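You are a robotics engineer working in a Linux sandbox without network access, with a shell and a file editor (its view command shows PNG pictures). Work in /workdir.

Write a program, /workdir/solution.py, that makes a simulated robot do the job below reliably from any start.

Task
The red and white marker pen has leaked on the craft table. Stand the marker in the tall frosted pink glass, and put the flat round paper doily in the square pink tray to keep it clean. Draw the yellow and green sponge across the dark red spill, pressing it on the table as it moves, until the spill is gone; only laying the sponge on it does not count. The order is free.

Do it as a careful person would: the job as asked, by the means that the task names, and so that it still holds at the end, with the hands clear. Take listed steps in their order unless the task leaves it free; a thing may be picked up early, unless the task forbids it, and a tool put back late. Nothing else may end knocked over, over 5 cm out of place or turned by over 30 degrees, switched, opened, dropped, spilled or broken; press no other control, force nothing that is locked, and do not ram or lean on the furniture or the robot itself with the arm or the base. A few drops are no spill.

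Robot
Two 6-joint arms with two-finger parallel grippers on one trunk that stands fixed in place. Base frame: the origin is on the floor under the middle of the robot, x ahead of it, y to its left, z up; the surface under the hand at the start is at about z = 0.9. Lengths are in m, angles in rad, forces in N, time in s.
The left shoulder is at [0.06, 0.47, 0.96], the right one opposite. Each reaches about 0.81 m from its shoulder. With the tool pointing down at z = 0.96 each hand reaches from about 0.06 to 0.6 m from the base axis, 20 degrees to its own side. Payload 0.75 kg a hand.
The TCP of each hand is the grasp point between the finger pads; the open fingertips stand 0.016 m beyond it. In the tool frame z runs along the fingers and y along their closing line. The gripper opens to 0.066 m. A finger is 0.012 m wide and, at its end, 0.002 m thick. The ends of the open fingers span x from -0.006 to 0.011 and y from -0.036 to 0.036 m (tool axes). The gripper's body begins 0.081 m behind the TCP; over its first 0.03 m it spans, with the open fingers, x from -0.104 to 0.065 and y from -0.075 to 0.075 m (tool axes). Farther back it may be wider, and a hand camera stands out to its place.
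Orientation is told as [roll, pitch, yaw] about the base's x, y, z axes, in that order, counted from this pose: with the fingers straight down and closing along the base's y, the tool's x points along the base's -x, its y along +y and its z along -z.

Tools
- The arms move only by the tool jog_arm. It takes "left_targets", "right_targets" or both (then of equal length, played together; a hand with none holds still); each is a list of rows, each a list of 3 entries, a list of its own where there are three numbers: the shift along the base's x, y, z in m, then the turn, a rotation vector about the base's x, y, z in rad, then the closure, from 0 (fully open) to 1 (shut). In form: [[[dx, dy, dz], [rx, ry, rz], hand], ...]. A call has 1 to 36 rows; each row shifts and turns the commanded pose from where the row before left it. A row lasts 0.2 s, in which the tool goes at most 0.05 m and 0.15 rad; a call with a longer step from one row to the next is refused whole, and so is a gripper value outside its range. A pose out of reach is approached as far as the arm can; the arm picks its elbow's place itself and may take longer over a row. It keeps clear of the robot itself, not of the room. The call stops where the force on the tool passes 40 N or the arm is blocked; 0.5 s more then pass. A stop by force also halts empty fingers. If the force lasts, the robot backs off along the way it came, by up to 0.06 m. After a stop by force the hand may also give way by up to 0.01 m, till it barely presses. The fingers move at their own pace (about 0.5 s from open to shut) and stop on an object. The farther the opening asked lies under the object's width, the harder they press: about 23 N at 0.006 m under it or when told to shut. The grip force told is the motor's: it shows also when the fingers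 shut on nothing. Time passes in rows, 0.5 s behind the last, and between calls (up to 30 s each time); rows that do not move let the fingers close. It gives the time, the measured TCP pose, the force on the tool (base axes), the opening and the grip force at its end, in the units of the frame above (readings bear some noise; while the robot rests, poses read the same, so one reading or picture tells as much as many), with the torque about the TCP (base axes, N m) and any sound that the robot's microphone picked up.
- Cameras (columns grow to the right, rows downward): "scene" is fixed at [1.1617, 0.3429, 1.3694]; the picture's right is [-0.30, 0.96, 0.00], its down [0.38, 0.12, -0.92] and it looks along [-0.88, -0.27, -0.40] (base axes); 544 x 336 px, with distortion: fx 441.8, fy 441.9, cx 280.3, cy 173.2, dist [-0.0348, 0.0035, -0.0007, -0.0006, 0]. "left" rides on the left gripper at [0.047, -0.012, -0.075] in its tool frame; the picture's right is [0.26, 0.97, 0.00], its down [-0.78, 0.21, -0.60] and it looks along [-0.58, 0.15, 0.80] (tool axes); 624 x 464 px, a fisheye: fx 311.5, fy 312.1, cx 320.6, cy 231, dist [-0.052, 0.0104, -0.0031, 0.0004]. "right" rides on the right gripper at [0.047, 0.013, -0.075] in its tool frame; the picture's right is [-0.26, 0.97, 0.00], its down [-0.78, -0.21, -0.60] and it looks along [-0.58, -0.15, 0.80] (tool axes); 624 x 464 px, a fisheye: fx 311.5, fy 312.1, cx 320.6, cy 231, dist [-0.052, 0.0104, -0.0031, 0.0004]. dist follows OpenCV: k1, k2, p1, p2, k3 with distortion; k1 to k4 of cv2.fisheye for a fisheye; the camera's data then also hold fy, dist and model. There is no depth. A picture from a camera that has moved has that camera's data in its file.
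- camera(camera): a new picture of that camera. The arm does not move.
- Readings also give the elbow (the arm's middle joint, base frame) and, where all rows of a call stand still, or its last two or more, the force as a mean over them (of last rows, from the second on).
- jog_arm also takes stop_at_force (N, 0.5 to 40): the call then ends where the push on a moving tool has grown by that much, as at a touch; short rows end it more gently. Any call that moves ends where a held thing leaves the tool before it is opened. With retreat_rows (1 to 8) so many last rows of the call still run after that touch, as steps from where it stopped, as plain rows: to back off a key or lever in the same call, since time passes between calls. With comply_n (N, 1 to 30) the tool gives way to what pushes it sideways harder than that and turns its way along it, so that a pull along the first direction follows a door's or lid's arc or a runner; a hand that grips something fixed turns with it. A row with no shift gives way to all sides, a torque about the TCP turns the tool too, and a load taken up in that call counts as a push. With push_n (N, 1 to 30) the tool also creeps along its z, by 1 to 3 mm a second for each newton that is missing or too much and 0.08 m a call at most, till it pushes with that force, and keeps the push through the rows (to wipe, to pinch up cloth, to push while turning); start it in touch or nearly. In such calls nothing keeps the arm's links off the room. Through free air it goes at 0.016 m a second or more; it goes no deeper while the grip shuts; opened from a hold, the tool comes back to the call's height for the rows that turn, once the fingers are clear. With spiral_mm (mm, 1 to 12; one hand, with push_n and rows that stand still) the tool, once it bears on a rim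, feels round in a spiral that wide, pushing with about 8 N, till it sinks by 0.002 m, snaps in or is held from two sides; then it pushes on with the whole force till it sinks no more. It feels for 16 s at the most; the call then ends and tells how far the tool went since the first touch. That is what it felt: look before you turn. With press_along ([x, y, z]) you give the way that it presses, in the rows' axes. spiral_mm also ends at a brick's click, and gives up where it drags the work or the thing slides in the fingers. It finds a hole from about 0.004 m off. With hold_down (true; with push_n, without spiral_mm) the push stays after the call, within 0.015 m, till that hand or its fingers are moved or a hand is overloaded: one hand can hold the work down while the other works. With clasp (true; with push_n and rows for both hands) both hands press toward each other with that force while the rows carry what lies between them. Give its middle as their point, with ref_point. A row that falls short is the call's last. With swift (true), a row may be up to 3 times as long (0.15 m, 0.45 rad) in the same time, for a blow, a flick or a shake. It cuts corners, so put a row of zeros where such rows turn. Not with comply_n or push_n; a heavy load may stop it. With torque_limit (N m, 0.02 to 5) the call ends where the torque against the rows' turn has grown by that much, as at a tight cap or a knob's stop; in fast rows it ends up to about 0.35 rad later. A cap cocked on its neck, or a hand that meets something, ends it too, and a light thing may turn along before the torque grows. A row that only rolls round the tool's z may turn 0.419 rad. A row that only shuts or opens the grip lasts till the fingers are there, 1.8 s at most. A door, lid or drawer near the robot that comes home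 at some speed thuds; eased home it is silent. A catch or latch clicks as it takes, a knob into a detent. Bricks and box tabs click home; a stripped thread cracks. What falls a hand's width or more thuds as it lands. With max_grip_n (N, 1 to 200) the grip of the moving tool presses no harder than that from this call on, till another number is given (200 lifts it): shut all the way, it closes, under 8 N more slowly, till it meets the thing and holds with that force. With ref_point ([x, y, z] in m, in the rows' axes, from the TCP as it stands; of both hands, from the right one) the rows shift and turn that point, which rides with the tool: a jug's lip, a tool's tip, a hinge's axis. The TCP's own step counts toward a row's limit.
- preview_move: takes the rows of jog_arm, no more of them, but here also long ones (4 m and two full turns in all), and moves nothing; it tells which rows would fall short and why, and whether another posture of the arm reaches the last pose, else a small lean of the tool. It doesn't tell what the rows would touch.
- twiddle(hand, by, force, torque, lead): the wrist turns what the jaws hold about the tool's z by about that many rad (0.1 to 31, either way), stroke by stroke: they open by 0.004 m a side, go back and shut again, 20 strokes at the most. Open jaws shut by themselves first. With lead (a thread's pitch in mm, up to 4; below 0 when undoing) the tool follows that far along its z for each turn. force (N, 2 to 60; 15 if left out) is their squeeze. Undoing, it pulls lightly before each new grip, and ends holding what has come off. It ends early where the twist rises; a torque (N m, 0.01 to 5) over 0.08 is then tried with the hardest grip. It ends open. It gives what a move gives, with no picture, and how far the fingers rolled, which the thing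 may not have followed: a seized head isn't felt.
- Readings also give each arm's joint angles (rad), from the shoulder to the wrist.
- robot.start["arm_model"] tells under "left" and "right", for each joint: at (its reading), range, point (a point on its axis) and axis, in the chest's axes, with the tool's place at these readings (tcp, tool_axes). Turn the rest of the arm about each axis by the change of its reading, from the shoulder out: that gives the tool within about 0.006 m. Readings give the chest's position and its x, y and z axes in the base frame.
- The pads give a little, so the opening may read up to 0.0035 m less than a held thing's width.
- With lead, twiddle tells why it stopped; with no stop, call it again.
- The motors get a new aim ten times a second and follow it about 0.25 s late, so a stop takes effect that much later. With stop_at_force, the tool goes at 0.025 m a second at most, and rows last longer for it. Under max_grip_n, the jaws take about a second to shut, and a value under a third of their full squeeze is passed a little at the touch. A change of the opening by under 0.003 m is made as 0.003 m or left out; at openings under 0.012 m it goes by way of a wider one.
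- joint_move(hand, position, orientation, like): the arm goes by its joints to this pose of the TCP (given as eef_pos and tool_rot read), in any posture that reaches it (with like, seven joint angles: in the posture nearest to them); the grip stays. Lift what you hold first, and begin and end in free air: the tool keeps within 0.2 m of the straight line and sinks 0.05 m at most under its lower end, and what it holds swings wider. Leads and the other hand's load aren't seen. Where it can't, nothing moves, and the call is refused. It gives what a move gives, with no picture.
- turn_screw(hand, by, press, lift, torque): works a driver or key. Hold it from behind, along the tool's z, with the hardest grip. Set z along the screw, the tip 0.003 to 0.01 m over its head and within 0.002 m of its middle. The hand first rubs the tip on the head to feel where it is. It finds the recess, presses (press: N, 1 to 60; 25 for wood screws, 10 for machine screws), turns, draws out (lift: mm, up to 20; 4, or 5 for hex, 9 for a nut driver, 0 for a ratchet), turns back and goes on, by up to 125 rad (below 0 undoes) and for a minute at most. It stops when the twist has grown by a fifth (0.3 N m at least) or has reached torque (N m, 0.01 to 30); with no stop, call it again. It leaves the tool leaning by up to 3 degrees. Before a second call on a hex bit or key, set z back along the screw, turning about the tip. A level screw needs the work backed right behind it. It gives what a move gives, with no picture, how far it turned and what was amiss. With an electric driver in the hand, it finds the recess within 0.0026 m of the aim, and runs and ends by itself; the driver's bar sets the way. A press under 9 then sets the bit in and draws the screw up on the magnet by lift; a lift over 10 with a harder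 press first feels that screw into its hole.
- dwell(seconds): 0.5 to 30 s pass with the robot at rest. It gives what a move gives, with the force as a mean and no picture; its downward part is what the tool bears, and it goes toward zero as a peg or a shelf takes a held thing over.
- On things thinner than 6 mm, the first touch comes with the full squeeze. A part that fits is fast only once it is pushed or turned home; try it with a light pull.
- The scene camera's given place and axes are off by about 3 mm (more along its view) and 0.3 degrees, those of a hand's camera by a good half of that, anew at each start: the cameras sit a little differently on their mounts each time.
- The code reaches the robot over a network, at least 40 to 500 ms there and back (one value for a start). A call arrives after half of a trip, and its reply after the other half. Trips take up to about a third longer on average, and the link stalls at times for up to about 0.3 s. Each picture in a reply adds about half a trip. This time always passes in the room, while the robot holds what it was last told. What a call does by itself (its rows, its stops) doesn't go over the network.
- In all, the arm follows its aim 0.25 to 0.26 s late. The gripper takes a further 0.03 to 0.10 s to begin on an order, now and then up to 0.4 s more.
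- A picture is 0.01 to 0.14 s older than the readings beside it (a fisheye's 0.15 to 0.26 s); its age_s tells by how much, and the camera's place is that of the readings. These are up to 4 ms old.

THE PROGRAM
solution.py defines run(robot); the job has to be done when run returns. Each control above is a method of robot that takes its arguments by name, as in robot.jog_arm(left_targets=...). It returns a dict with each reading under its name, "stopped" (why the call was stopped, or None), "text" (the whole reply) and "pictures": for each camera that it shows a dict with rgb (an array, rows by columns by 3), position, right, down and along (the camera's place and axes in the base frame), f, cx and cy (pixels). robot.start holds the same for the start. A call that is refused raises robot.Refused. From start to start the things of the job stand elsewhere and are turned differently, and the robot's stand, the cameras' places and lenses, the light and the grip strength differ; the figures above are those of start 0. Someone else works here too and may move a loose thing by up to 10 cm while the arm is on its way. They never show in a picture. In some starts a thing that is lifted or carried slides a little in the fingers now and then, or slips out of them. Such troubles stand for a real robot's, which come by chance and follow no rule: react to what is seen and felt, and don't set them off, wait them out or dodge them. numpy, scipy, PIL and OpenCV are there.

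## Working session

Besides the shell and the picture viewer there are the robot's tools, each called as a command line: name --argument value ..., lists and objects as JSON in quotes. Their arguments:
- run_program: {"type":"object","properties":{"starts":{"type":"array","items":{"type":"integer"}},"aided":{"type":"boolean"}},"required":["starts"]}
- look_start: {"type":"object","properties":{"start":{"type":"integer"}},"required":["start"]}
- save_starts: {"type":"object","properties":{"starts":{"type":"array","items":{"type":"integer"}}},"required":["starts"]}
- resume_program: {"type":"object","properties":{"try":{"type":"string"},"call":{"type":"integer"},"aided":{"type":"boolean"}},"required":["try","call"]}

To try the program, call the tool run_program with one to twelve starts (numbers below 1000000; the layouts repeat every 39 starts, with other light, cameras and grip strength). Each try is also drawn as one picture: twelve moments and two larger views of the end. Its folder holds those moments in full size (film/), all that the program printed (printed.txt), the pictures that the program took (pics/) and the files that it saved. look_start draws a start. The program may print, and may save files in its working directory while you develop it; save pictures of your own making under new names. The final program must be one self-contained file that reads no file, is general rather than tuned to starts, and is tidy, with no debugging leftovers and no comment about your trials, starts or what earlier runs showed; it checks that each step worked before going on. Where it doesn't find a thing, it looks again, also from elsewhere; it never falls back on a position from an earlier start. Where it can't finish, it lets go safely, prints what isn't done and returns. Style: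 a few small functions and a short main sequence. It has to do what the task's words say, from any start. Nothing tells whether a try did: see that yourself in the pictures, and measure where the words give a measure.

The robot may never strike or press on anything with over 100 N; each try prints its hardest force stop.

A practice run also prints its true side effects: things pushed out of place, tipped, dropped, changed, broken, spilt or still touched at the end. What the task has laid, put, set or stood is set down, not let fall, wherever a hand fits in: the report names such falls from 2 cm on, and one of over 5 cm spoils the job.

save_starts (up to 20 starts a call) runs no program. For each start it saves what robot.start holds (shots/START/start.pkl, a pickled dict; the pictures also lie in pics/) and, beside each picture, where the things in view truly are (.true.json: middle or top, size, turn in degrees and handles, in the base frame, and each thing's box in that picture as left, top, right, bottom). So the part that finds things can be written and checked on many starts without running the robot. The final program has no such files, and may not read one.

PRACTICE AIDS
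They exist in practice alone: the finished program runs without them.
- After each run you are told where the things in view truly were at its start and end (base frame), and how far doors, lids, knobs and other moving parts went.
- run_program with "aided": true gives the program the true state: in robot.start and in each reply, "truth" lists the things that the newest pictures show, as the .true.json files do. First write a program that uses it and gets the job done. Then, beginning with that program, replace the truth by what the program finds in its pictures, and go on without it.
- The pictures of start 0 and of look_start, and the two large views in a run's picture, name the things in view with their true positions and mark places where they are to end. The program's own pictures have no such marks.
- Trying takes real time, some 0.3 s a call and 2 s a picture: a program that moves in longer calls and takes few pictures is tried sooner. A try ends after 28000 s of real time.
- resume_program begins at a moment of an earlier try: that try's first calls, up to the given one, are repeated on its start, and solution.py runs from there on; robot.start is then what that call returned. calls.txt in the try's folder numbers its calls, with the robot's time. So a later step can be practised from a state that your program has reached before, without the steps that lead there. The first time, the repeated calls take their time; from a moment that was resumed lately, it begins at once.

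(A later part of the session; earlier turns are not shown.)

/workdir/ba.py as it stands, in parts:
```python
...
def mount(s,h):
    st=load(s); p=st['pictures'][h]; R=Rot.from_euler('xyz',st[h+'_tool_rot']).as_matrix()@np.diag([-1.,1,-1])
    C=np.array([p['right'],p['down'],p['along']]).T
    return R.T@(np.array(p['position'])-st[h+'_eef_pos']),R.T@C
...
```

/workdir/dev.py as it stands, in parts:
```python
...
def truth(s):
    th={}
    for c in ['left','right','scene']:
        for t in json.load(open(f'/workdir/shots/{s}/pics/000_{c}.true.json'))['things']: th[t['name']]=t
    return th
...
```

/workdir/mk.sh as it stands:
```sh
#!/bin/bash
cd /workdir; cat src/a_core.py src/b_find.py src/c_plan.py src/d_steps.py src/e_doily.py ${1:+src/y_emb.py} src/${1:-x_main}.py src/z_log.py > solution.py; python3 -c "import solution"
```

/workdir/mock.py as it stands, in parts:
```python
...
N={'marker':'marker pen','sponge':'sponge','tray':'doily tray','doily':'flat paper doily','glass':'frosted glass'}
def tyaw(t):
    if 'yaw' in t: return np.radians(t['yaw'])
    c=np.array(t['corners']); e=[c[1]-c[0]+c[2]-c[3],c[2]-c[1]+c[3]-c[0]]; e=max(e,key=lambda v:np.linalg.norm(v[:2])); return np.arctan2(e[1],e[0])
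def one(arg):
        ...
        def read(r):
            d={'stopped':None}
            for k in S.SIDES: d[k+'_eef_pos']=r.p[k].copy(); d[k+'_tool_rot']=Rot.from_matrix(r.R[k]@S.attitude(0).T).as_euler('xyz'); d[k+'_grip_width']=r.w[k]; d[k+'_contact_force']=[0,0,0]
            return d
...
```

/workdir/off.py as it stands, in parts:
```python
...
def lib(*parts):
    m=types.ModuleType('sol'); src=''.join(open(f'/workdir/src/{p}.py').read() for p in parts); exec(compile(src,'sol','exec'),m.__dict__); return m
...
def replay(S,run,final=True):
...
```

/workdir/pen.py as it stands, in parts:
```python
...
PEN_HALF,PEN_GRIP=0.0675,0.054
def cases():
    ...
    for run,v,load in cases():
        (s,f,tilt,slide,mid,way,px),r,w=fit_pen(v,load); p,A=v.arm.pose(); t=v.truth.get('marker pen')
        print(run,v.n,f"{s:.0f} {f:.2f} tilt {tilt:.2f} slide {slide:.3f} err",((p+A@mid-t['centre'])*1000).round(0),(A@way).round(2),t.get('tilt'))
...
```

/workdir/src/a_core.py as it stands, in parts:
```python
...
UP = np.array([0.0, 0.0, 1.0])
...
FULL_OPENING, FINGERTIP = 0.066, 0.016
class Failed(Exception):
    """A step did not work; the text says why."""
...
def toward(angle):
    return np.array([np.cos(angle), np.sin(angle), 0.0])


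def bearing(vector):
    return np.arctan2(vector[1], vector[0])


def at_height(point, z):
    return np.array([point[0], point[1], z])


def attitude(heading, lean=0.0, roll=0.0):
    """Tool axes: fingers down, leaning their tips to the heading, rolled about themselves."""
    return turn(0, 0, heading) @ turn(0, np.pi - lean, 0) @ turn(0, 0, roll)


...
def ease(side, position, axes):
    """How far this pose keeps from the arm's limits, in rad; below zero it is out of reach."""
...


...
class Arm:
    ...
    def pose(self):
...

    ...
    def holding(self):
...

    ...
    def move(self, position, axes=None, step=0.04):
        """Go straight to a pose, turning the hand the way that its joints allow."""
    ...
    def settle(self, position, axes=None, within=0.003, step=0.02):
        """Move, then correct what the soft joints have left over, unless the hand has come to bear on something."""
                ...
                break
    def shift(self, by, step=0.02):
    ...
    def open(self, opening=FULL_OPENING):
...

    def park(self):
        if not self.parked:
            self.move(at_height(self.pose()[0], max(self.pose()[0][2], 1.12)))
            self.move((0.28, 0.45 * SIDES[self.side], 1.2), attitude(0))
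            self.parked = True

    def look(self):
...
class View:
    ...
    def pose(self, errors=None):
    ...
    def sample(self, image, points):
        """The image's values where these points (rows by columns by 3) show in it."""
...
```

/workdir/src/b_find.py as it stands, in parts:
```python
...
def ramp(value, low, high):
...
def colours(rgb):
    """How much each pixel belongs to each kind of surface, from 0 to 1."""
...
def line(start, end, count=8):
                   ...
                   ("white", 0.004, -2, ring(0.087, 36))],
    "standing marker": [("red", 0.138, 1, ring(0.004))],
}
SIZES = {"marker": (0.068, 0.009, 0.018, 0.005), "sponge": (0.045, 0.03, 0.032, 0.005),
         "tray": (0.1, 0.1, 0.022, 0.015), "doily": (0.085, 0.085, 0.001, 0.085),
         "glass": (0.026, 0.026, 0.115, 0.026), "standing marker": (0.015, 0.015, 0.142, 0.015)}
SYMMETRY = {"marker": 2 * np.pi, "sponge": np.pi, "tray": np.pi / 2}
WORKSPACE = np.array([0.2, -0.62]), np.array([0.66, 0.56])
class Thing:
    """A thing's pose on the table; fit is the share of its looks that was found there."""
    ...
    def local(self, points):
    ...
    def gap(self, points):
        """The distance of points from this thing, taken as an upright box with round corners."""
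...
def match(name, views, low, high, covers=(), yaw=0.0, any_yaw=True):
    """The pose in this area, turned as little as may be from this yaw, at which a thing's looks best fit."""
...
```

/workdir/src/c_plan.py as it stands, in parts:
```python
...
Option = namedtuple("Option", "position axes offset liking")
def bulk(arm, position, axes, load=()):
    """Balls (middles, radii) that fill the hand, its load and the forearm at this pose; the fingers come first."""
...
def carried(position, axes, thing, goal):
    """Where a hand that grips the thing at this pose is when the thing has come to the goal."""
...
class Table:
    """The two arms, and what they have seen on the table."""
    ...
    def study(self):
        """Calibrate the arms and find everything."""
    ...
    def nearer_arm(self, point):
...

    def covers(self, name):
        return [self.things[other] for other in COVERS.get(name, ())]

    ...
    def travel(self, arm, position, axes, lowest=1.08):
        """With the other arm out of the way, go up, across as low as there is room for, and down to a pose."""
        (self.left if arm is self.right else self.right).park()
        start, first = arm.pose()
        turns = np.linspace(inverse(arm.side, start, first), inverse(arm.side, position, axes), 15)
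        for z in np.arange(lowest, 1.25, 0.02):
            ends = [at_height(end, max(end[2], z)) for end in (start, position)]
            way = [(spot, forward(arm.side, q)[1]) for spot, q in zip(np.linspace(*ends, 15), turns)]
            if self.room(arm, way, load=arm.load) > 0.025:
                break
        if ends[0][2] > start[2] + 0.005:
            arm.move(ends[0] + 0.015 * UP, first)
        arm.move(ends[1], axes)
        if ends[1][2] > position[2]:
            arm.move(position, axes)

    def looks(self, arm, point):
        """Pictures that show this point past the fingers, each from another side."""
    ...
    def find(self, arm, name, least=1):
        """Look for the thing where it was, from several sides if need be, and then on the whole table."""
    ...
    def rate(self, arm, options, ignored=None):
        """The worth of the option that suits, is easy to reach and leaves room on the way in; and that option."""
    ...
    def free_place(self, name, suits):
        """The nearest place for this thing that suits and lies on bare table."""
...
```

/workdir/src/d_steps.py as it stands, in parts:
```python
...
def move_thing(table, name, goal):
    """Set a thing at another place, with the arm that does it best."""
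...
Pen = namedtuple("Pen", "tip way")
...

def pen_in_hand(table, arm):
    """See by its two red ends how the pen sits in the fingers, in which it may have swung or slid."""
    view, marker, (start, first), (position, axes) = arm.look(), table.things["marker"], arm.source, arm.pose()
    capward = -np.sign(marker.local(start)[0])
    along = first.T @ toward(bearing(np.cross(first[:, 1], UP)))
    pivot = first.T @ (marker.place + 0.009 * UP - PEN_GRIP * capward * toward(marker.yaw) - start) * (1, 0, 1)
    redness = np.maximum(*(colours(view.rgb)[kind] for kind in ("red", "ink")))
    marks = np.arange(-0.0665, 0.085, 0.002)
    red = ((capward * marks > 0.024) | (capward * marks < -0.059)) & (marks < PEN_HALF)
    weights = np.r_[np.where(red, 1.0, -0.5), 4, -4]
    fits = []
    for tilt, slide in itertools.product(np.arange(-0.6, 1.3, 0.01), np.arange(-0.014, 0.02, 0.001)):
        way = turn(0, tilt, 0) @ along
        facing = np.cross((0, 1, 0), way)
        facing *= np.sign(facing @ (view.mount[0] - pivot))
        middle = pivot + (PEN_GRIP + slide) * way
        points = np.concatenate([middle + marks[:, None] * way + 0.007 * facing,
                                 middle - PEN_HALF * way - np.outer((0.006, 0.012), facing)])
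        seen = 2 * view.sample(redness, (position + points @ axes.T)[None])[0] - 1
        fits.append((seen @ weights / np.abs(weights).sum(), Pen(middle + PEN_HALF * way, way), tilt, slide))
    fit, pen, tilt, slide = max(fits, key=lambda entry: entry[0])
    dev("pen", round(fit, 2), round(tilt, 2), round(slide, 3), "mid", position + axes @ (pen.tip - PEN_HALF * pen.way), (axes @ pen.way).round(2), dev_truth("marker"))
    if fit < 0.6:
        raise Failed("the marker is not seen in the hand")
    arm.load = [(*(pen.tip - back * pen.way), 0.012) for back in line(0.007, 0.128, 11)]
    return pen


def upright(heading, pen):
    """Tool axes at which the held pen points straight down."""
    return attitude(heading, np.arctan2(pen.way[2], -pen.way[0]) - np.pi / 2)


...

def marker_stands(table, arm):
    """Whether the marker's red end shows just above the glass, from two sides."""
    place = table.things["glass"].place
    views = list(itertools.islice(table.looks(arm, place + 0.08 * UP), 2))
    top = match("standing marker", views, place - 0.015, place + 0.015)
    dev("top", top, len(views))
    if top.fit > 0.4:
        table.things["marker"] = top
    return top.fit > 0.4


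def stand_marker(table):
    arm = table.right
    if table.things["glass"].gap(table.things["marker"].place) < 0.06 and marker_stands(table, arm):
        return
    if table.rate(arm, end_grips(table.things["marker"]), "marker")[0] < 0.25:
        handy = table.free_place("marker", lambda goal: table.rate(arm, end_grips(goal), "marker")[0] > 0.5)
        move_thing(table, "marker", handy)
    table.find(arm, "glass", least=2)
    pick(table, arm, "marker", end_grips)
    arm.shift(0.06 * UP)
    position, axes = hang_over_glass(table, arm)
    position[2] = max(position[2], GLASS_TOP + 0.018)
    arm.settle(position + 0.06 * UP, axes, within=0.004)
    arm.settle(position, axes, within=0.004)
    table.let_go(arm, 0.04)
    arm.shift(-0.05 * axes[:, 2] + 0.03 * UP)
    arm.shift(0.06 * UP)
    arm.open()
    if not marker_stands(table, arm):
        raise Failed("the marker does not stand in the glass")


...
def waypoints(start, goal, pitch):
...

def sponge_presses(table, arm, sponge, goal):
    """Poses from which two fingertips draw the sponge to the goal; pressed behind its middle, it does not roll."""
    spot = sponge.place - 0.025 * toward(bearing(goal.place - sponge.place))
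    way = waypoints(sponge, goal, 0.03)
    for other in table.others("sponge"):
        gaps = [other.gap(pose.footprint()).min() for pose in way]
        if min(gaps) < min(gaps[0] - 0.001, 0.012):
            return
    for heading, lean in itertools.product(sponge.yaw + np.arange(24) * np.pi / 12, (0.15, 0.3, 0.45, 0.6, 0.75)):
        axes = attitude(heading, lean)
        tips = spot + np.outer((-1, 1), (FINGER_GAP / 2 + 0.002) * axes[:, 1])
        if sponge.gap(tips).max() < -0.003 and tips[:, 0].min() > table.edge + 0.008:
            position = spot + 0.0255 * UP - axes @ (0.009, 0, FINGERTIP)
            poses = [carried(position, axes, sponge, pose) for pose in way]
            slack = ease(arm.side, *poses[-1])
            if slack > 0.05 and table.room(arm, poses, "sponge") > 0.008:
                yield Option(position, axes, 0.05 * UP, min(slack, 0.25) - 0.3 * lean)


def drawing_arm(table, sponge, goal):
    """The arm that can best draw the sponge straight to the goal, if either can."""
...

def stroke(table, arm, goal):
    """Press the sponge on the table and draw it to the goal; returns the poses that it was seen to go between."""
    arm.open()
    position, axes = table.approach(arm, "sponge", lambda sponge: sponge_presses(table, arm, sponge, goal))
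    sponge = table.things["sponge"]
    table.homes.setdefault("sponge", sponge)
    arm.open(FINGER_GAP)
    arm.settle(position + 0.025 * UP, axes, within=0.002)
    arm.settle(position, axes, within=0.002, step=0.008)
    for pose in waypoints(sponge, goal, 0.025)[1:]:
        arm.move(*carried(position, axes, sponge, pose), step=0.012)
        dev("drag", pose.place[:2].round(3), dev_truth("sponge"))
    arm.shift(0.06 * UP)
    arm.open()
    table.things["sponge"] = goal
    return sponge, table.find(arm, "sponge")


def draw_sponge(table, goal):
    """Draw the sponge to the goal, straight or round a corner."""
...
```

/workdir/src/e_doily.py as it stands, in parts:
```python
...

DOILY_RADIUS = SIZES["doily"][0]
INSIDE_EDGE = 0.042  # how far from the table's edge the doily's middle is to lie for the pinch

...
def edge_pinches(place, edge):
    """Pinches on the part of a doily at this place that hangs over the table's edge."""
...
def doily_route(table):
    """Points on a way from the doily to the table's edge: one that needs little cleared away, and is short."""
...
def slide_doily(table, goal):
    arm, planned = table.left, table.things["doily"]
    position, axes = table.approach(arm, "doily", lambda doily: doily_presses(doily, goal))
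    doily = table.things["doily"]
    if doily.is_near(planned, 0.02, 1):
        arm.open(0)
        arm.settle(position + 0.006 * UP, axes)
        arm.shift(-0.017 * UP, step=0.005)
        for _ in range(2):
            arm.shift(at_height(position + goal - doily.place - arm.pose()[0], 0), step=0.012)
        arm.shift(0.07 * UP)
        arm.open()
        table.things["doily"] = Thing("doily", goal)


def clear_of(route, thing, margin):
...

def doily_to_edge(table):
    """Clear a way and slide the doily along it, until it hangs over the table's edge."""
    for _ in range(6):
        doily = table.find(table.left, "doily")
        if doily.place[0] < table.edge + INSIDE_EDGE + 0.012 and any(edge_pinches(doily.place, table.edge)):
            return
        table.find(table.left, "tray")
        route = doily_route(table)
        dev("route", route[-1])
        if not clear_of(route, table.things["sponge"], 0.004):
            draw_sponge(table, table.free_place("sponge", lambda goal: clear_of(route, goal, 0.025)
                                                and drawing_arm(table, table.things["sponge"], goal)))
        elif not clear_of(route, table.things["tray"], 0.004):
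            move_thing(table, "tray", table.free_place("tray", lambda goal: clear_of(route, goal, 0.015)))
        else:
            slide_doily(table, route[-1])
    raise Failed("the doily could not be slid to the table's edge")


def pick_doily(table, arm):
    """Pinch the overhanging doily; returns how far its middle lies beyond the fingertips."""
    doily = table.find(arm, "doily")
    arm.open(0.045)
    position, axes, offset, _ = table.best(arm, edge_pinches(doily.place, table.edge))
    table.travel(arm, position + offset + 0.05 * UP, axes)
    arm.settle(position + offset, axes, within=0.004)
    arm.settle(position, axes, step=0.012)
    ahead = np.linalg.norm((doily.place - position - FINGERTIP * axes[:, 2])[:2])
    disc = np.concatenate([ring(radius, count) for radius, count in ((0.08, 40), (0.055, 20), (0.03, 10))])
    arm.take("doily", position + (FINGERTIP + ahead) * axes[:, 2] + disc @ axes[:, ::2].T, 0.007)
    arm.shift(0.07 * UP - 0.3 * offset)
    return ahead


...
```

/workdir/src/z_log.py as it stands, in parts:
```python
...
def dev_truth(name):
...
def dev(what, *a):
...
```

View /workdir/pics/v.png

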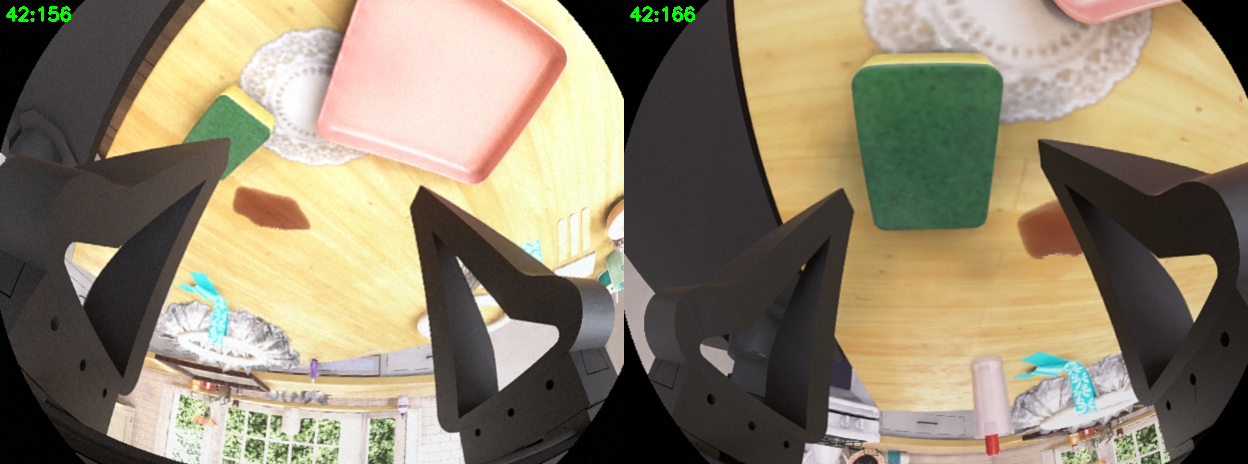

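```bash
cd /workdir; cat > lay.py <<'E'
from off import *
from dev import truth
from mock import tyaw,N
S=lib('a_core','b_find')
for s in range(40):
    tr=truth(s); T={n:S.Thing(n,tr[k]['centre'],0 if n in('doily','glass') else tyaw(tr[k])) for n,k in N.items()}
    d=T['doily'].place; g={n:float(T[n].gap(d)-0.085) for n in T if n!='doily'}
    if min(g['sponge'],g['marker'],g['glass'])<0.012 or tr['flat paper doily']['top_z']>0.902: print(s,{k:round(v,3) for k,v in g.items()},'sp',(T['sponge'].place-d)[:2].round(3),round(np.degrees(T['sponge'].yaw)),'tray',(T['tray'].place-d)[:2].round(2),tr['flat paper doily']['top_z'],tr['sponge']['top_z'])
E
python3 lay.py; tail -12 mock.py
```

```text
3 {'marker': 0.188, 'sponge': -0.039, 'tray': -0.08, 'glass': 0.321} sp [-0.043 -0.088] 93 tray [0.04 0.12] 0.905 0.933
5 {'marker': 0.155, 'sponge': -0.002, 'tray': -0.063, 'glass': 0.356} sp [-0.087 -0.1  ] 32 tray [0.01 0.12] 0.9 0.932
8 {'marker': 0.209, 'sponge': -0.014, 'tray': 0.008, 'glass': 0.298} sp [-0.082 -0.081] 167 tray [0.05 0.19] 0.902 0.932
12 {'marker': 0.062, 'sponge': 0.004, 'tray': 0.111, 'glass': 0.244} sp [-0.113 -0.071] 91 tray [-0.01  0.31] 0.9 0.932
34 {'marker': 0.217, 'sponge': -0.011, 'tray': 0.01, 'glass': 0.402} sp [-0.09  -0.059] 137 tray [0.11 0.19] 0.903 0.932
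35 {'marker': 0.188, 'sponge': -0.012, 'tray': -0.032, 'glass': 0.335} sp [-0.099 -0.077] 72 tray [0.   0.18] 0.902 0.932
37 {'marker': 0.219, 'sponge': -0.006, 'tray': 0.11, 'glass': 0.322} sp [-0.07  -0.103] 60 tray [-0.   0.3] 0.902 0.932
38 {'marker': 0.161, 'sponge': -0.01, 'tray': 0.055, 'glass': 0.262} sp [-0.107 -0.056] 21 tray [0.06 0.26] 0.903 0.932
    fs=S.stroke
    def w2(t,arm,goal): notes.append(arm.side[0]); return fs(t,arm,goal)
    S.stroke=w2
    for step in (S.stand_marker,S.put_doily,S.wipe_spill,S.tidy_up):
        if step is S.wipe_spill: notes.append('W')
        try: step(T)
        except S.Failed as e: notes.append(f'FAIL {step.__name__}: {e}'); T.clear_hands()
    route=[l[1][1].round(2) for l in log if l[0]=='route']
    return f"{s:2d} {tag} calls {rb.n} y{route[-1:]} {''.join(n if len(n)==1 else f' {n} ' for n in notes)} | limit {rb.worst if rb.worst[0]<0.05 else rb.worst[0]} glass {rb.tight if rb.tight[0]<0.015 else rb.tight[0]}".replace('np.float64','').replace('array','')
if __name__=='__main__':
    from multiprocessing import Pool
    for l in Pool(2).imap(one,[(s,int(k)) for k in sys.argv[1:] for s in range(39)]): print(l,flush=True)
```

```bash
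cd /workdir; cp -r src src_v3; python3 - <<'E'
import re
def sub(f,a,b):
    s=open(f).read(); assert s.count(a)==1,(f,a,s.count(a)); open(f,'w').write(s.replace(a,b))
def between(f,a,b,new):
    s=open(f).read(); i=s.index(a); j=s.index(b,i); open(f,'w').write(s[:i]+new+s[j:])
sub('src/b_find.py','''            "ink":''','''            "rosy": ramp(red, 0.18, 0.33) * ramp(tint, 0.05, -0.03),
            "ink":''')
between('src/d_steps.py','def pen_in_hand','def upright','''def pen_in_hand(table, arm):
    """See by its red ends and pale barrel how the pen sits in the fingers, in which it may have swung or slid."""
    view, marker, (start, first), (position, axes) = arm.look(), table.things["marker"], arm.source, arm.pose()
    capward = -np.sign(marker.local(start)[0])
    pivot = first.T @ (marker.place + 0.009 * UP - PEN_GRIP * capward * toward(marker.yaw) - start) * (1, 0, 1)
    swings, slides = np.mgrid[-0.4:1.3:0.01, -0.014:0.02:0.001].reshape(2, -1, 1)
    ways = Rotation.from_rotvec(swings * (0, 1, 0)).apply(first.T @ toward(bearing(np.cross(first[:, 1], UP))))
    middles, faces = pivot + (PEN_GRIP + slides) * ways, np.cross((0, 1, 0), ways)
    faces *= np.sign(faces @ (view.mount[0] - pivot))[:, None]

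    # Marks along the side that faces the camera and past its end, then one on the gripped end and one beside it.
    marks = np.arange(-0.0665, 0.085, 0.002)
    parts = [marks > PEN_HALF, (capward * marks > 0.024) | (capward * marks < -0.059), True]
    rosy, pale = np.r_[np.select(parts, (-0.5, 1, -0.25)), 4, -4], np.r_[np.select(parts, (-0.2, 0, 0.25)), 0, 0]
    along, across = np.r_[marks, -PEN_HALF, -PEN_HALF], np.r_[np.full(len(marks), 0.007), -0.006, -0.012]
    points = middles[:, None] + along[:, None] * ways[:, None] + across[:, None] * faces[:, None]
    seen = {kind: 2 * view.sample(share, position + points @ axes.T) - 1 for kind, share in colours(view.rgb).items()}
    fits = (seen["rosy"] @ rosy + np.minimum(seen["frosted"], -seen["rosy"]) @ pale) / np.abs([rosy, pale]).sum()
    best = np.argmax(fits - 0.15 * swings[:, 0] ** 2)
    pen = Pen(middles[best] + PEN_HALF * ways[best], ways[best])
    dev("pen", round(fits[best], 2), swings[best].round(2), slides[best].round(3), "mid", position + axes @ middles[best], (axes @ pen.way).round(2), dev_truth("marker"))
    if fits[best] < 0.45 or not arm.holding():
        raise Failed("the marker is not seen in the hand")
    arm.load = [(*(pen.tip - back * pen.way), 0.012) for back in line(0.007, 0.128, 11)]
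    return pen


''')
between('src/d_steps.py','def marker_stands','def stand_marker','''def marker_stands(table, arm):
    """Whether the marker's red end shows just above the glass from two sides; from a third it may glare."""
    place, sightings = table.things["glass"].place, 0
    for view in table.looks(arm, place + 0.08 * UP):
        top = match("standing marker", [view], place - 0.015, place + 0.015)
        dev("top", top)
        sightings += top.fit > 0.3
        if sightings == 2:
            table.things["marker"] = Thing("standing marker", place)
            return True
    return False


''')
sub('src/b_find.py','"standing marker": [("red", 0.138','"standing marker": [("rosy", 0.138')
between('src/e_doily.py','def doily_to_edge','def pick_doily','''def way_out(doily, sponge):
    """Points on the shortest way on which the doily comes out from under the sponge."""
    ways = (line(doily.place, doily.place + distance * toward(angle), 12)
            for distance in np.arange(0.02, 0.3, 0.005) for angle in np.arange(24) * np.pi / 12)
    return next(way for way in ways if clear_of(way[-1:], sponge, 0.02))


def doily_to_edge(table):
    """Clear a way and slide the doily along it, until it hangs over the table's edge."""
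    for _ in range(8):
        doily = table.find(table.left, "doily")
        if doily.place[0] < table.edge + INSIDE_EDGE + 0.012 and any(edge_pinches(doily.place, table.edge)):
            return
        table.find(table.left, "tray")
        sponge = table.find(table.nearer_arm(table.things["sponge"].place), "sponge")
        covered = not clear_of([doily.place], sponge, 0.002)  # a pressed sponge would drag the doily along
        route = way_out(doily, sponge) if covered else doily_route(table)
        dev("route", route[-1], covered)
        if not covered and not clear_of(route, sponge, 0.002):
            draw_sponge(table, table.free_place("sponge", lambda goal: clear_of(route, goal, 0.025)
                                                and drawing_arm(table, sponge, goal)))
        elif not clear_of(route, table.things["tray"], 0.004):
            move_thing(table, "tray", table.free_place("tray", lambda goal: clear_of(route, goal, 0.015)))
        else:
            slide_doily(table, route[-1])
    raise Failed("the doily could not be slid to the table's edge")


''')
E
cat > src/x_e6.py <<'E'


def run(robot):
    table = Table(robot)
    table.study()
    try:
        doily_to_edge(table)
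    except Failed as e:
        print('FAILED', e)
E
cat > t.py <<'E'
import pen
from off import *
S=lib('a_core','b_find','c_plan','d_steps'); out=[]
S.dev=lambda *a: out.append(a); S.dev_truth=lambda n:''
class T: pass
for run,v,load in pen.cases():
    ends=load[[0,-1],:3]; mid=ends.mean(0); x=ends[1]-ends[0]; x/=np.linalg.norm(x)
    # a source pose that has the load lying on the table
    y=np.array([0,1.,0]); x2=x*(1,0,1); x2/=np.linalg.norm(x2); z=np.cross(x2,y); sg=-np.sign(z[2]); 
    first=np.array([x2,sg*y,sg*z]); start=np.array([0.4,0,0.909])-first@mid
    t=T(); t.things={'marker':S.Thing('marker',(0.4,0,0.9),0)}; a=v.arm; a.source=(start,first); a.look=lambda:v; a.opening=0
    try: p=S.pen_in_hand(t,a)
    except Exception as e: print(e)
    o=out[-1]; print(run,v.n,*o[1:4],((o[5]-v.truth['marker pen']['centre'])*1000).round(0),end=' | ')
print()
for run,ns in (('022_start75',(100,103,110,113)),('022_start45',(133,136,143,146,59,62)),('022_start67',(180,59,62)),('022_start57',(104,59,62)),('022_start42',(151,59,62)),('022_start60',(59,62))):
    for v in replay(S,run)[1]:
        if v.n in ns: g=v.things['glass'][1]; print(run[9:],v.n,round(S.match("standing marker",[v],g-0.015,g+0.015).fit,2),end=' | ')
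E
python3 t.py; sed -i 's#${1:+src/y_emb.py} ##' mk.sh; ./mk.sh x_e6
```

```text
42 93 0.95 [-0.01] [0.001] [ 1.  1. -1.] | 42 130 0.95 [-0.01] [0.001] [ 1.  0. -1.] | 42 138 0.89 [-0.01] [0.] [-1. -1. -3.] | 45 114 0.93 [-0.02] [0.002] [ 3. -3.  1.] | 45 123 0.8 [-0.01] [0.002] [ 3. -1. -1.] | 57 77 0.9 [-0.02] [-0.002] [ 4. -0.  1.] | 57 86 0.78 [0.02] [-0.002] [3. 3. 0.] | 57 91 0.79 [0.02] [-0.002] [3. 4. 1.] | 60 85 0.85 [-0.02] [0.003] [-1. -5.  1.] | 60 94 0.79 [0.] [-0.001] [-4. -2. -2.] | 60 99 0.9 [0.] [0.002] [-7.  2. -1.] | 60 104 0.81 [0.01] [0.002] [-3. -3. -5.] | 60 111 0.9 [0.] [0.003] [-7.  2. -2.] | 60 148 0.86 [-0.01] [0.003] [-1. -4. -1.] | 60 157 0.88 [0.01] [0.002] [-2. -3. -5.] | 60 162 0.91 [0.] [0.003] [-6.  2. -3.] | 60 167 0.87 [0.01] [0.002] [-2. -2. -4.] | 60 174 0.91 [0.] [0.003] [-6.  2. -4.] | 60 243 0.85 [-0.03] [0.002] [-2. -4.  0.] | 60 252 0.89 [0.07] [0.001] [-3. -2. -3.] | 60 257 0.91 [0.05] [0.] [-5.  0. -0.] | 60 262 0.88 [0.07] [0.001] [-3. -2. -3.] | 60 269 0.92 [0.05] [0.] [-5.  1. -0.] | 67 77 0.86 [-0.02] [0.001] [-6.  1.  1.] | 67 116 0.67 [-0.17] [0.001] [-6.  2.  8.] | 67 150 0.76 [-0.1] [0.] [-5.  4.  4.] | 67 159 0.83 [-0.04] [0.005] [-2.  1. -5.] | 67 166 0.84 [-0.03] [0.005] [-2.  1. -5.] | 75 81 0.91 [-0.01] [0.003] [-7.  3.  0.] | 75 90 0.89 [0.02] [0.001] [-1.  1.  0.] | 
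75 100 0.97 | 75 103 0.7 | 75 110 0.97 | 75 113 0.16 | 45 59 -0.94 | 45 62 0.62 | 45 133 0.97 | 45 136 0.96 | 45 143 0.97 | 45 146 0.97 | 67 59 -0.97 | 67 62 -0.97 | 67 180 0.96 | 57 59 -0.74 | 57 62 -0.59 | 57 104 0.97 | 42 59 -0.96 | 42 62 -0.86 | 42 151 0.97 | 60 59 -0.67 | 60 62 -0.59 | 
```

run_program --starts '[3,8,35,38]' --aided true

```text
start 3: the program ran to its end; ended at 299 s after 232 calls; force stops 0; side effects: doily tray was pushed out of place; picture: runs/023_start3/film.png
truly, at the start (base frame, m): marker pen middle [0.342, -0.314, 0.909], turned -150.0 degrees; pink tumbler top [0.427, -0.43, 0.909], turned 78.0 degrees; flat paper doily middle [0.38, -0.001, 0.9], its own corners [[0.428, 0.069, 0.9], [0.31, 0.048, 0.9], [0.331, -0.07, 0.904], [0.449, -0.049, 0.9]], 100% lying open; doily tray middle [0.424, 0.119, 0.911], turned -145.0 degrees; sponge middle [0.337, -0.089, 0.917]; frosted glass middle [0.427, -0.43, 0.958], turned 78.0 degrees; hanging ribbon middle [0.582, -0.507, 0.921], its own corners [[0.48, -0.442, 0.9], [0.504, -0.412, 0.9], [0.532, -0.547, 0.9], [0.495, -0.538, 0.9]], 54% lying open
truly, at the end (base frame, m): marker pen middle [0.342, -0.314, 0.909], turned -150.0 degrees; pink tumbler top [0.427, -0.43, 0.909], turned 78.0 degrees; flat paper doily middle [0.492, 0.135, 0.901], its own corners [[0.543, 0.204, 0.9], [0.424, 0.186, 0.9], [0.442, 0.067, 0.904], [0.561, 0.085, 0.9]], 100% lying open; doily tray middle [0.359, 0.282, 0.911], turned -146.0 degrees; sponge middle [0.447, 0.048, 0.917]; frosted glass middle [0.427, -0.43, 0.958], turned 78.0 degrees; pinched doily middle [0.712, 0.041, 0.917], its own corners [[0.684, 0.069, 0.951], [0.755, 0.072, 0.906], [0.765, 0.061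, 0.913], [0.672, 0.071, 0.942]], 31% lying open
FAILED there is no free place for the tray

start 8: the program ran to its end; ended at 289 s after 206 calls; force stops 0; side effects: doily tray was pushed out of place; picture: runs/023_start8/film.png
truly, at the start (base frame, m): marker pen middle [0.442, -0.29, 0.909], turned -137.0 degrees; pink tumbler top [0.326, -0.346, 0.909], turned 173.0 degrees; flat paper doily middle [0.43, 0.05, 0.9], its own corners [[0.479, 0.119, 0.9], [0.36, 0.099, 0.9], [0.381, -0.02, 0.902], [0.5, 0.001, 0.9]], 100% lying open; doily tray middle [0.483, 0.241, 0.911], turned 61.0 degrees; sponge middle [0.348, -0.031, 0.916]; frosted glass middle [0.326, -0.346, 0.958], turned 173.0 degrees
truly, at the end (base frame, m): marker pen middle [0.442, -0.29, 0.909], turned -137.0 degrees; pink tumbler top [0.326, -0.346, 0.909], turned 173.0 degrees; flat paper doily middle [0.479, 0.118, 0.9], its own corners [[0.519, 0.193, 0.9], [0.404, 0.158, 0.9], [0.439, 0.043, 0.901], [0.554, 0.078, 0.9]], 100% lying open; doily tray middle [0.569, 0.298, 0.911], turned 59.0 degrees; sponge middle [0.406, 0.027, 0.916]; frosted glass middle [0.326, -0.346, 0.958], turned 173.0 degrees
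FAILED there is no free place for the tray

start 35: the program ran to its end; ended at 389 s after 266 calls; force stops 0; side effects: doily tray was pushed out of place; picture: runs/023_start35/film.png
truly, at the start (base frame, m): marker pen middle [0.423, -0.233, 0.909], turned -161.0 degrees; pink tumbler top [0.309, -0.39, 0.909], turned 31.0 degrees; flat paper doily middle [0.38, 0.05, 0.9], its own corners [[0.429, 0.119, 0.9], [0.311, 0.099, 0.9], [0.331, -0.02, 0.9], [0.45, 0.001, 0.9]], 100% lying open; doily tray middle [0.382, 0.235, 0.911], turned 142.0 degrees; sponge middle [0.281, -0.027, 0.916]; frosted glass middle [0.309, -0.39, 0.958], turned 31.0 degrees; hanging ribbon middle [0.582, -0.457, 0.921], its own corners [[0.481, -0.392, 0.9], [0.504, -0.362, 0.9], [0.532, -0.497, 0.9], [0.496, -0.488, 0.9]], 54% lying open
truly, at the end (base frame, m): marker pen middle [0.423, -0.233, 0.909], turned -161.0 degrees; pink tumbler top [0.309, -0.39, 0.909], turned 31.0 degrees; flat paper doily middle [0.558, 0.121, 0.9], its own corners [[0.621, 0.177, 0.9], [0.502, 0.184, 0.9], [0.495, 0.064, 0.901], [0.615, 0.057, 0.9]], 100% lying open; doily tray middle [0.381, 0.302, 0.911], turned 142.0 degrees; sponge middle [0.448, 0.059, 0.916]; pinched doily middle [0.712, 0.091, 0.917], its own corners [[0.684, 0.12, 0.951], [0.755, 0.122, 0.906], [0.765, 0.111, 0.913], [0.672, 0.121, 0.942]], 31% lying open; frosted glass middle [0.309, -0.39, 0.958], turned 31.0 degrees; wooden craft stick middle [0.81, 0.25, 0.901], turned 178.0 degrees; wooden craft stick middle [0.81, 0.277, 0.901], turned -180.0 degrees; wooden craft stick middle [0.81, 0.304, 0.901], turned -178.0 degrees; bead dish middle [0.79, 0.39, 0.917], turned -180.0 degrees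; spare ribbon middle [0.945, 0.18, 0.9], its own corners [[0.766, 0.204, 0.9], [0.765, 0.166, 0.9], [1.124, 0.156, 0.9], [1.125, 0.194, 0.9]], 100% lying open; hanging ribbon middle [0.582, -0.457, 0.921], its own corners [[0.481, -0.392, 0.9], [0.504, -0.362, 0.9], [0.532, -0.497, 0.9], [0.496, -0.488, 0.9]], 54% lying open; glue drip tile middle [0.965, 0.28, 0.903], turned -180.0 degrees
FAILED the doily could not be slid to the table's edge

start 38: the program ran to its end; ended at 273 s after 206 calls; force stops 0; side effects: none; picture: runs/023_start38/film.png
truly, at the start (base frame, m): marker pen middle [0.433, -0.238, 0.909], turned 143.0 degrees; pink tumbler top [0.546, -0.304, 0.909], turned -143.0 degrees; flat paper doily middle [0.43, 0.05, 0.9], its own corners [[0.479, 0.119, 0.9], [0.361, 0.099, 0.9], [0.381, -0.02, 0.901], [0.5, 0.001, 0.9]], 100% lying open; doily tray middle [0.492, 0.306, 0.911], turned -129.0 degrees; sponge middle [0.323, -0.006, 0.916]; frosted glass middle [0.546, -0.304, 0.958], turned -143.0 degrees
truly, at the end (base frame, m): marker pen middle [0.433, -0.238, 0.909], turned 143.0 degrees; pink tumbler top [0.546, -0.304, 0.909], turned -143.0 degrees; flat paper doily middle [0.599, 0.079, 0.9], its own corners [[0.658, 0.14, 0.9], [0.538, 0.138, 0.9], [0.54, 0.018, 0.901], [0.66, 0.02, 0.9]], 100% lying open; doily tray middle [0.492, 0.306, 0.911], turned -129.0 degrees; sponge middle [0.484, 0.038, 0.916]; frosted glass middle [0.546, -0.304, 0.958], turned -143.0 degrees; pinched doily middle [0.762, 0.091, 0.917], its own corners [[0.734, 0.12, 0.951], [0.805, 0.122, 0.906], [0.815, 0.111, 0.913], [0.722, 0.121, 0.942]], 31% lying open
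FAILED the left hand has no way to get there
```

```bash
cd /workdir; cat > ed.py <<'E'
def sub(f,a,b):
    f=f'/workdir/src/{f}.py'; s=open(f).read(); assert s.count(a)==1,(f,a,s.count(a)); open(f,'w').write(s.replace(a,b))
def between(f,a,b,new):
    f=f'/workdir/src/{f}.py'; s=open(f).read(); i=s.index(a); j=s.index(b,i) if b else len(s); open(f,'w').write(s[:i]+new+s[j:])
E
python3 - <<'E'
from ed import *
between('e_doily','def way_out','def pick_doily','''def doily_to_edge(table):
    """Clear a way and slide the doily along it, until it hangs over the table's edge."""
    for _ in range(8):
        doily = table.find(table.left, "doily")
        if doily.place[0] < table.edge + INSIDE_EDGE + 0.012 and any(edge_pinches(doily.place, table.edge)):
            return
        tray, sponge = table.find(table.left, "tray"), table.things["sponge"]
        route = doily_route(table)
        dev("route", route[-1])
        if not clear_of(route, tray, 0.004):
            move_thing(table, "tray", table.free_place("tray", lambda goal: clear_of(route, goal, 0.015)))
        elif not clear_of(route, sponge, 0.004):
            draw_sponge(table, table.free_place("sponge", lambda goal: clear_of(route, goal, 0.025)
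                                                and drawing_arm(table, sponge, goal)))
        else:
            slide_doily(table, route[-1])
    raise Failed("the doily could not be slid to the table's edge")


''')
sub('e_doily','DOILY_RADIUS = SIZES["doily"][0]\n','')
sub('b_find','SYMMETRY = {','DOILY_RADIUS = SIZES["doily"][0]\nSYMMETRY = {')
sub('e_doily','''        arm.open(0)
        arm.settle(position + 0.006 * UP, axes)
        arm.shift(-0.017 * UP, step=0.005)
''','''        arm.press(position, axes)
''')
sub('a_core','''    def park(self):''','''    def press(self, position, axes):
        """Bear on the table with the fingers shut."""
        self.open(0)
        self.settle(position + 0.006 * UP, axes)
        self.shift(-0.017 * UP, step=0.005)

    def park(self):''')
sub('c_plan','''    def covers(self, name):''','''    def other_arm(self, arm):
        return self.left if arm is self.right else self.right

    def covers(self, name):''')
sub('c_plan','(self.left if arm is self.right else self.right).park()','self.other_arm(arm).park()')
sub('d_steps','''def stroke(table, arm, goal):''','''def doily_holds(table, arm):
    """Poses with the fingertips on the doily, on the side away from the sponge and well clear of the other hand."""
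    doily, other = table.things["doily"], table.other_arm(arm)
    inward = bearing(table.things["sponge"].place - doily.place)
    theirs, their_radii = bulk(other, *other.pose())
    for aside, askew, lean in itertools.product((0, -0.7, 0.7), line(-1.6, 1.6, 9), (0.3, 0.45, 0.6, 0.75)):
        axes = attitude(inward + askew, lean)
        position = doily.place - 0.05 * toward(inward + aside) - axes @ (0.011, 0, FINGERTIP)
        middles, radii = bulk(arm, position, axes)
        gap = np.min(np.linalg.norm(middles[:, None] - theirs, axis=2) - radii[:, None] - their_radii)
        if gap > 0.03:
            yield Option(position, axes, -0.06 * axes[:, 2], 5 * min(gap, 0.1) - 0.3 * lean - 0.1 * abs(aside))


def hold_doily(table, arm):
    position, axes, offset, _ = table.best(arm, doily_holds(table, arm))
    arm.move(at_height(position + 2 * offset, 1.1), axes)
    arm.move(position + offset, axes)
    arm.press(position, axes)


def stroke(table, arm, goal):''')
sub('d_steps','''    for pose in waypoints(sponge, goal, 0.025)[1:]:
        arm.move(*carried(position, axes, sponge, pose), step=0.012)
        dev("drag", pose.place[:2].round(3), dev_truth("sponge"))
    arm.shift(0.06 * UP)
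    arm.open()
''','''    hands = [arm]
    if sponge.gap(table.things["doily"].place) < DOILY_RADIUS + 0.005:  # the doily would come along
        hands.append(table.other_arm(arm))
        hold_doily(table, hands[1])
    for pose in waypoints(sponge, goal, 0.025)[1:]:
        arm.move(*carried(position, axes, sponge, pose), step=0.012)
        dev("drag", pose.place[:2].round(3), dev_truth("sponge"))
    for hand in hands:
        hand.shift(0.06 * UP)
        hand.open()
''')
E
python3 mock.py 0 | cut -c1-170 | awk '$1==3||$1==5||$1==8||$1==12||$1>=34||/FAIL/'; ./mk.sh x_e6
```

```text
 3  calls 185 y[(-0.02)]  tray[0.1  0.04] r tray[-0.1  -0.04] Wrrr | limit 0.2 glass 0.091
 5  calls 204 y[(-0.02)]  tray[0.03 0.07] r tray[-0.03 -0.07] Wrrrr | limit 0.1 glass 0.075
 8  calls 163 y[(0.05)] rWrrrr | limit 0.15 glass 0.061
12  calls 149 y[(0.05)] rWrrr | limit 0.2 glass 0.086
34  calls 50 y[(0.0)] r FAIL put_doily: the left hand has no way to get there W FAIL wipe_spill: there is no way to draw the sponge to the spill  | limit 0.2 glass 0.109
35  calls 189 y[(0.05)]  tray[0.02 0.05] r tray[-0.02 -0.05] Wrrr | limit 0.2 glass 0.036
36  calls 198 y[(0.22)]  tray[0.04 0.1 ] l tray[-0.04 -0.1 ] Wlllll | limit 0.2 glass 0.07
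37  calls 145 y[(0.05)] rWrrr | limit 0.2 glass 0.063
38  calls 164 y[(0.05)] rWrrrr | limit 0.2 glass 0.02
```

```bash
cd /workdir; cat > t.py <<'E'
import mock
from off import *
import off
ol=off.lib
def lib2(*p):
    S=ol(*p); f=S.hold_doily
    def h(t,arm):
        o=t.other_arm(arm); p,A=o.pose(); ops=list(S.doily_holds(t,arm)); print(o.side,p,A[:,2].round(2),A[:,0].round(2),'doily',t.things['doily'].place,len(ops),t.rate(arm,ops)[0], [round(S.ease(arm.side,x.position,x.axes),2) for x in ops][:12]); f(t,arm)
    S.hold_doily=h; return S
mock.lib=lib2
for s in (3,5,8,12,34,35,37,38): print(mock.one((s,0))[:60])
E
python3 t.py
```

```text
right [ 0.3367 -0.0575  0.9427] [-0.01  0.15 -0.99] [ 0.04 -0.99 -0.15] doily [ 0.38  -0.001  0.9  ] 13 0.44682355362067444 [np.float64(-0.55), np.float64(-0.55), np.float64(0.15), np.float64(0.53), np.float64(-0.55), np.float64(-0.55), np.float64(-0.55), np.float64(-0.32), np.float64(0.26), np.float64(0.33), np.float64(0.54), np.float64(0.59)]
 3  calls 185 y[(-0.02)]  tray[0.1  0.04] r tray[-0.1  -0.04
right [ 0.28   -0.0224  0.9427] [-0.08  0.13 -0.99] [ 0.52 -0.84 -0.15] doily [0.38  0.049 0.9  ] 89 0.8734993182973267 [np.float64(-0.55), np.float64(-0.55), np.float64(-0.55), np.float64(-0.07), np.float64(-0.55), np.float64(-0.55), np.float64(-0.55), np.float64(0.07), np.float64(-0.17), np.float64(-0.55), np.float64(-0.55), np.float64(0.15)]
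 5  calls 204 y[(-0.02)]  tray[0.03 0.07] r tray[-0.03 -0.07
right [ 0.3489 -0.0022  0.9434] [ 0.07  0.29 -0.96] [-0.21 -0.93 -0.3 ] doily [0.43 0.05 0.9 ] 71 0.8063704396887635 [np.float64(-0.55), np.float64(-0.55), np.float64(-0.55), np.float64(-0.55), np.float64(-0.55), np.float64(-0.55), np.float64(-0.55), np.float64(-0.55), np.float64(-0.55), np.float64(-0.55), np.float64(-0.55), np.float64(-0.55)]
 8  calls 163 y[(0.05)] rWrrrr | limit 0.15 glass 0.061
right [0.3106 0.0078 0.9427] [ 0.07  0.13 -0.99] [-0.48 -0.87 -0.15] doily [0.43 0.05 0.9 ] 81 0.9436519680941736 [np.float64(-0.55), np.float64(-0.55), np.float64(-0.55), np.float64(-0.55), np.float64(-0.55), np.float64(-0.55), np.float64(-0.55), np.float64(-0.55), np.float64(-0.55), np.float64(-0.55), np.float64(-0.4), np.float64(-0.55)]
12  calls 149 y[(0.05)] rWrrr | limit 0.2 glass 0.086
right [ 0.3462 -0.032   0.9427] [ 0.14  0.04 -0.99] [-0.94 -0.3  -0.15] doily [0.43 0.   0.9 ] 3 -inf [np.float64(-0.55), np.float64(-0.55), np.float64(-0.23)]
34  calls 50 y[(0.0)] r FAIL put_doily: the left hand has no
right [0.283  0.0042 0.9427] [ 0.05  0.14 -0.99] [-0.31 -0.94 -0.15] doily [0.38 0.05 0.9 ] 59 0.8714757271706054 [np.float64(-0.32), np.float64(-0.55), np.float64(-0.55), np.float64(-0.55), np.float64(-0.55), np.float64(-0.55), np.float64(-0.55), np.float64(-0.1), np.float64(-0.4), np.float64(-0.55), np.float64(0.22), np.float64(0.19)]
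35  calls 189 y[(0.05)]  tray[0.02 0.05] r tray[-0.02 -0.05]
right [ 0.3229 -0.0243  0.9427] [ 0.08  0.13 -0.99] [-0.5  -0.85 -0.15] doily [0.38 0.05 0.9 ] 12 0.7088848204334683 [np.float64(-0.55), np.float64(-0.55), np.float64(0.18), np.float64(0.54), np.float64(0.71), np.float64(0.35), np.float64(-0.55), np.float64(-0.55), np.float64(-0.55), np.float64(-0.2), np.float64(0.36), np.float64(0.61)]
37  calls 145 y[(0.05)] rWrrr | limit 0.2 glass 0.063
right [0.3121 0.0207 0.9434] [-0.11  0.28 -0.96] [ 0.34 -0.89 -0.3 ] doily [0.43 0.05 0.9 ] 80 0.9066785677631317 [np.float64(-0.55), np.float64(-0.55), np.float64(-0.55), np.float64(-0.55), np.float64(-0.55), np.float64(-0.55), np.float64(-0.55), np.float64(-0.55), np.float64(-0.55), np.float64(-0.55), np.float64(-0.55), np.float64(-0.55)]
38  calls 164 y[(0.05)] rWrrrr | limit 0.2 glass 0.02
```

```bash
cd /workdir; python3 - <<'E'
from ed import *
sub('d_steps','''def sponge_presses(''','''def on_doily(table, sponge):
    return sponge.gap(table.things["doily"].place) < DOILY_RADIUS + 0.005


def sponge_presses(''')
sub('d_steps','''    way = waypoints(sponge, goal, 0.03)
''','''    way = waypoints(sponge, goal, 0.03)
    wanted_free = toward(bearing(table.things["doily"].place - spot)) * on_doily(table, sponge)  # for the other hand
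''')
sub('d_steps','''                yield Option(position, axes, 0.05 * UP, min(slack, 0.25) - 0.3 * lean)''','''                crowding = np.max((bulk(arm, position, axes)[0] - spot) @ wanted_free)
                yield Option(position, axes, 0.05 * UP, min(slack, 0.25) - 0.3 * lean - 4 * crowding)''')
sub('d_steps','''    if sponge.gap(table.things["doily"].place) < DOILY_RADIUS + 0.005:  # the doily would come along''','''    if on_doily(table, sponge):''')
E
sed -i 's/, \[round(S.ease.*\[:12\])/)/' t.py; python3 t.py | cut -c1-150;  ./mk.sh x_e6
```

```text
right [ 0.3435 -0.0637  0.9427] [ 0.15  0.01 -0.99] [-0.99 -0.04 -0.15] doily [ 0.38  -0.001  0.9  ] 22 0.6634641471511841
 3  calls 185 y[(-0.02)]  tray[0.1  0.04] r tray[-0.1  -0.04
right [ 0.28   -0.0224  0.9427] [-0.08  0.13 -0.99] [ 0.52 -0.84 -0.15] doily [0.38  0.049 0.9  ] 89 0.8734993182973267
 5  calls 204 y[(-0.02)]  tray[0.03 0.07] r tray[-0.03 -0.07
right [ 0.3489 -0.0022  0.9434] [ 0.07  0.29 -0.96] [-0.21 -0.93 -0.3 ] doily [0.43 0.05 0.9 ] 71 0.8063704396887635
 8  calls 163 y[(0.05)] rWrrrr | limit 0.15 glass 0.061
right [0.3059 0.0016 0.9438] [ 0.54  0.16 -0.83] [-0.79 -0.23 -0.56] doily [0.43 0.05 0.9 ] 108 1.127899573224322
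12  calls 149 y[(0.05)] rWrrr | limit 0.2 glass 0.086
right [ 0.3385 -0.0345  0.9438] [ 0.54  0.17 -0.83] [-0.79 -0.25 -0.56] doily [0.43 0.   0.9 ] 106 0.9780668543624148
34  calls 174 y[(0.0)] rWrrrr | limit 0.2 glass 0.109
right [ 0.2796 -0.0027  0.9438] [ 0.5   0.25 -0.83] [-0.74 -0.37 -0.56] doily [0.38 0.05 0.9 ] 108 1.0544509544572462
35  calls 189 y[(0.05)]  tray[0.02 0.05] r tray[-0.02 -0.05]
right [ 0.3184 -0.031   0.9438] [ 0.4   0.4  -0.83] [-0.59 -0.58 -0.56] doily [0.38 0.05 0.9 ] 108 1.025
37  calls 145 y[(0.05)] rWrrr | limit 0.2 glass 0.063
right [0.3121 0.0207 0.9434] [-0.11  0.28 -0.96] [ 0.34 -0.89 -0.3 ] doily [0.43 0.05 0.9 ] 80 0.9066785677631317
38  calls 164 y[(0.05)] rWrrrr | limit 0.2 glass 0.02
```

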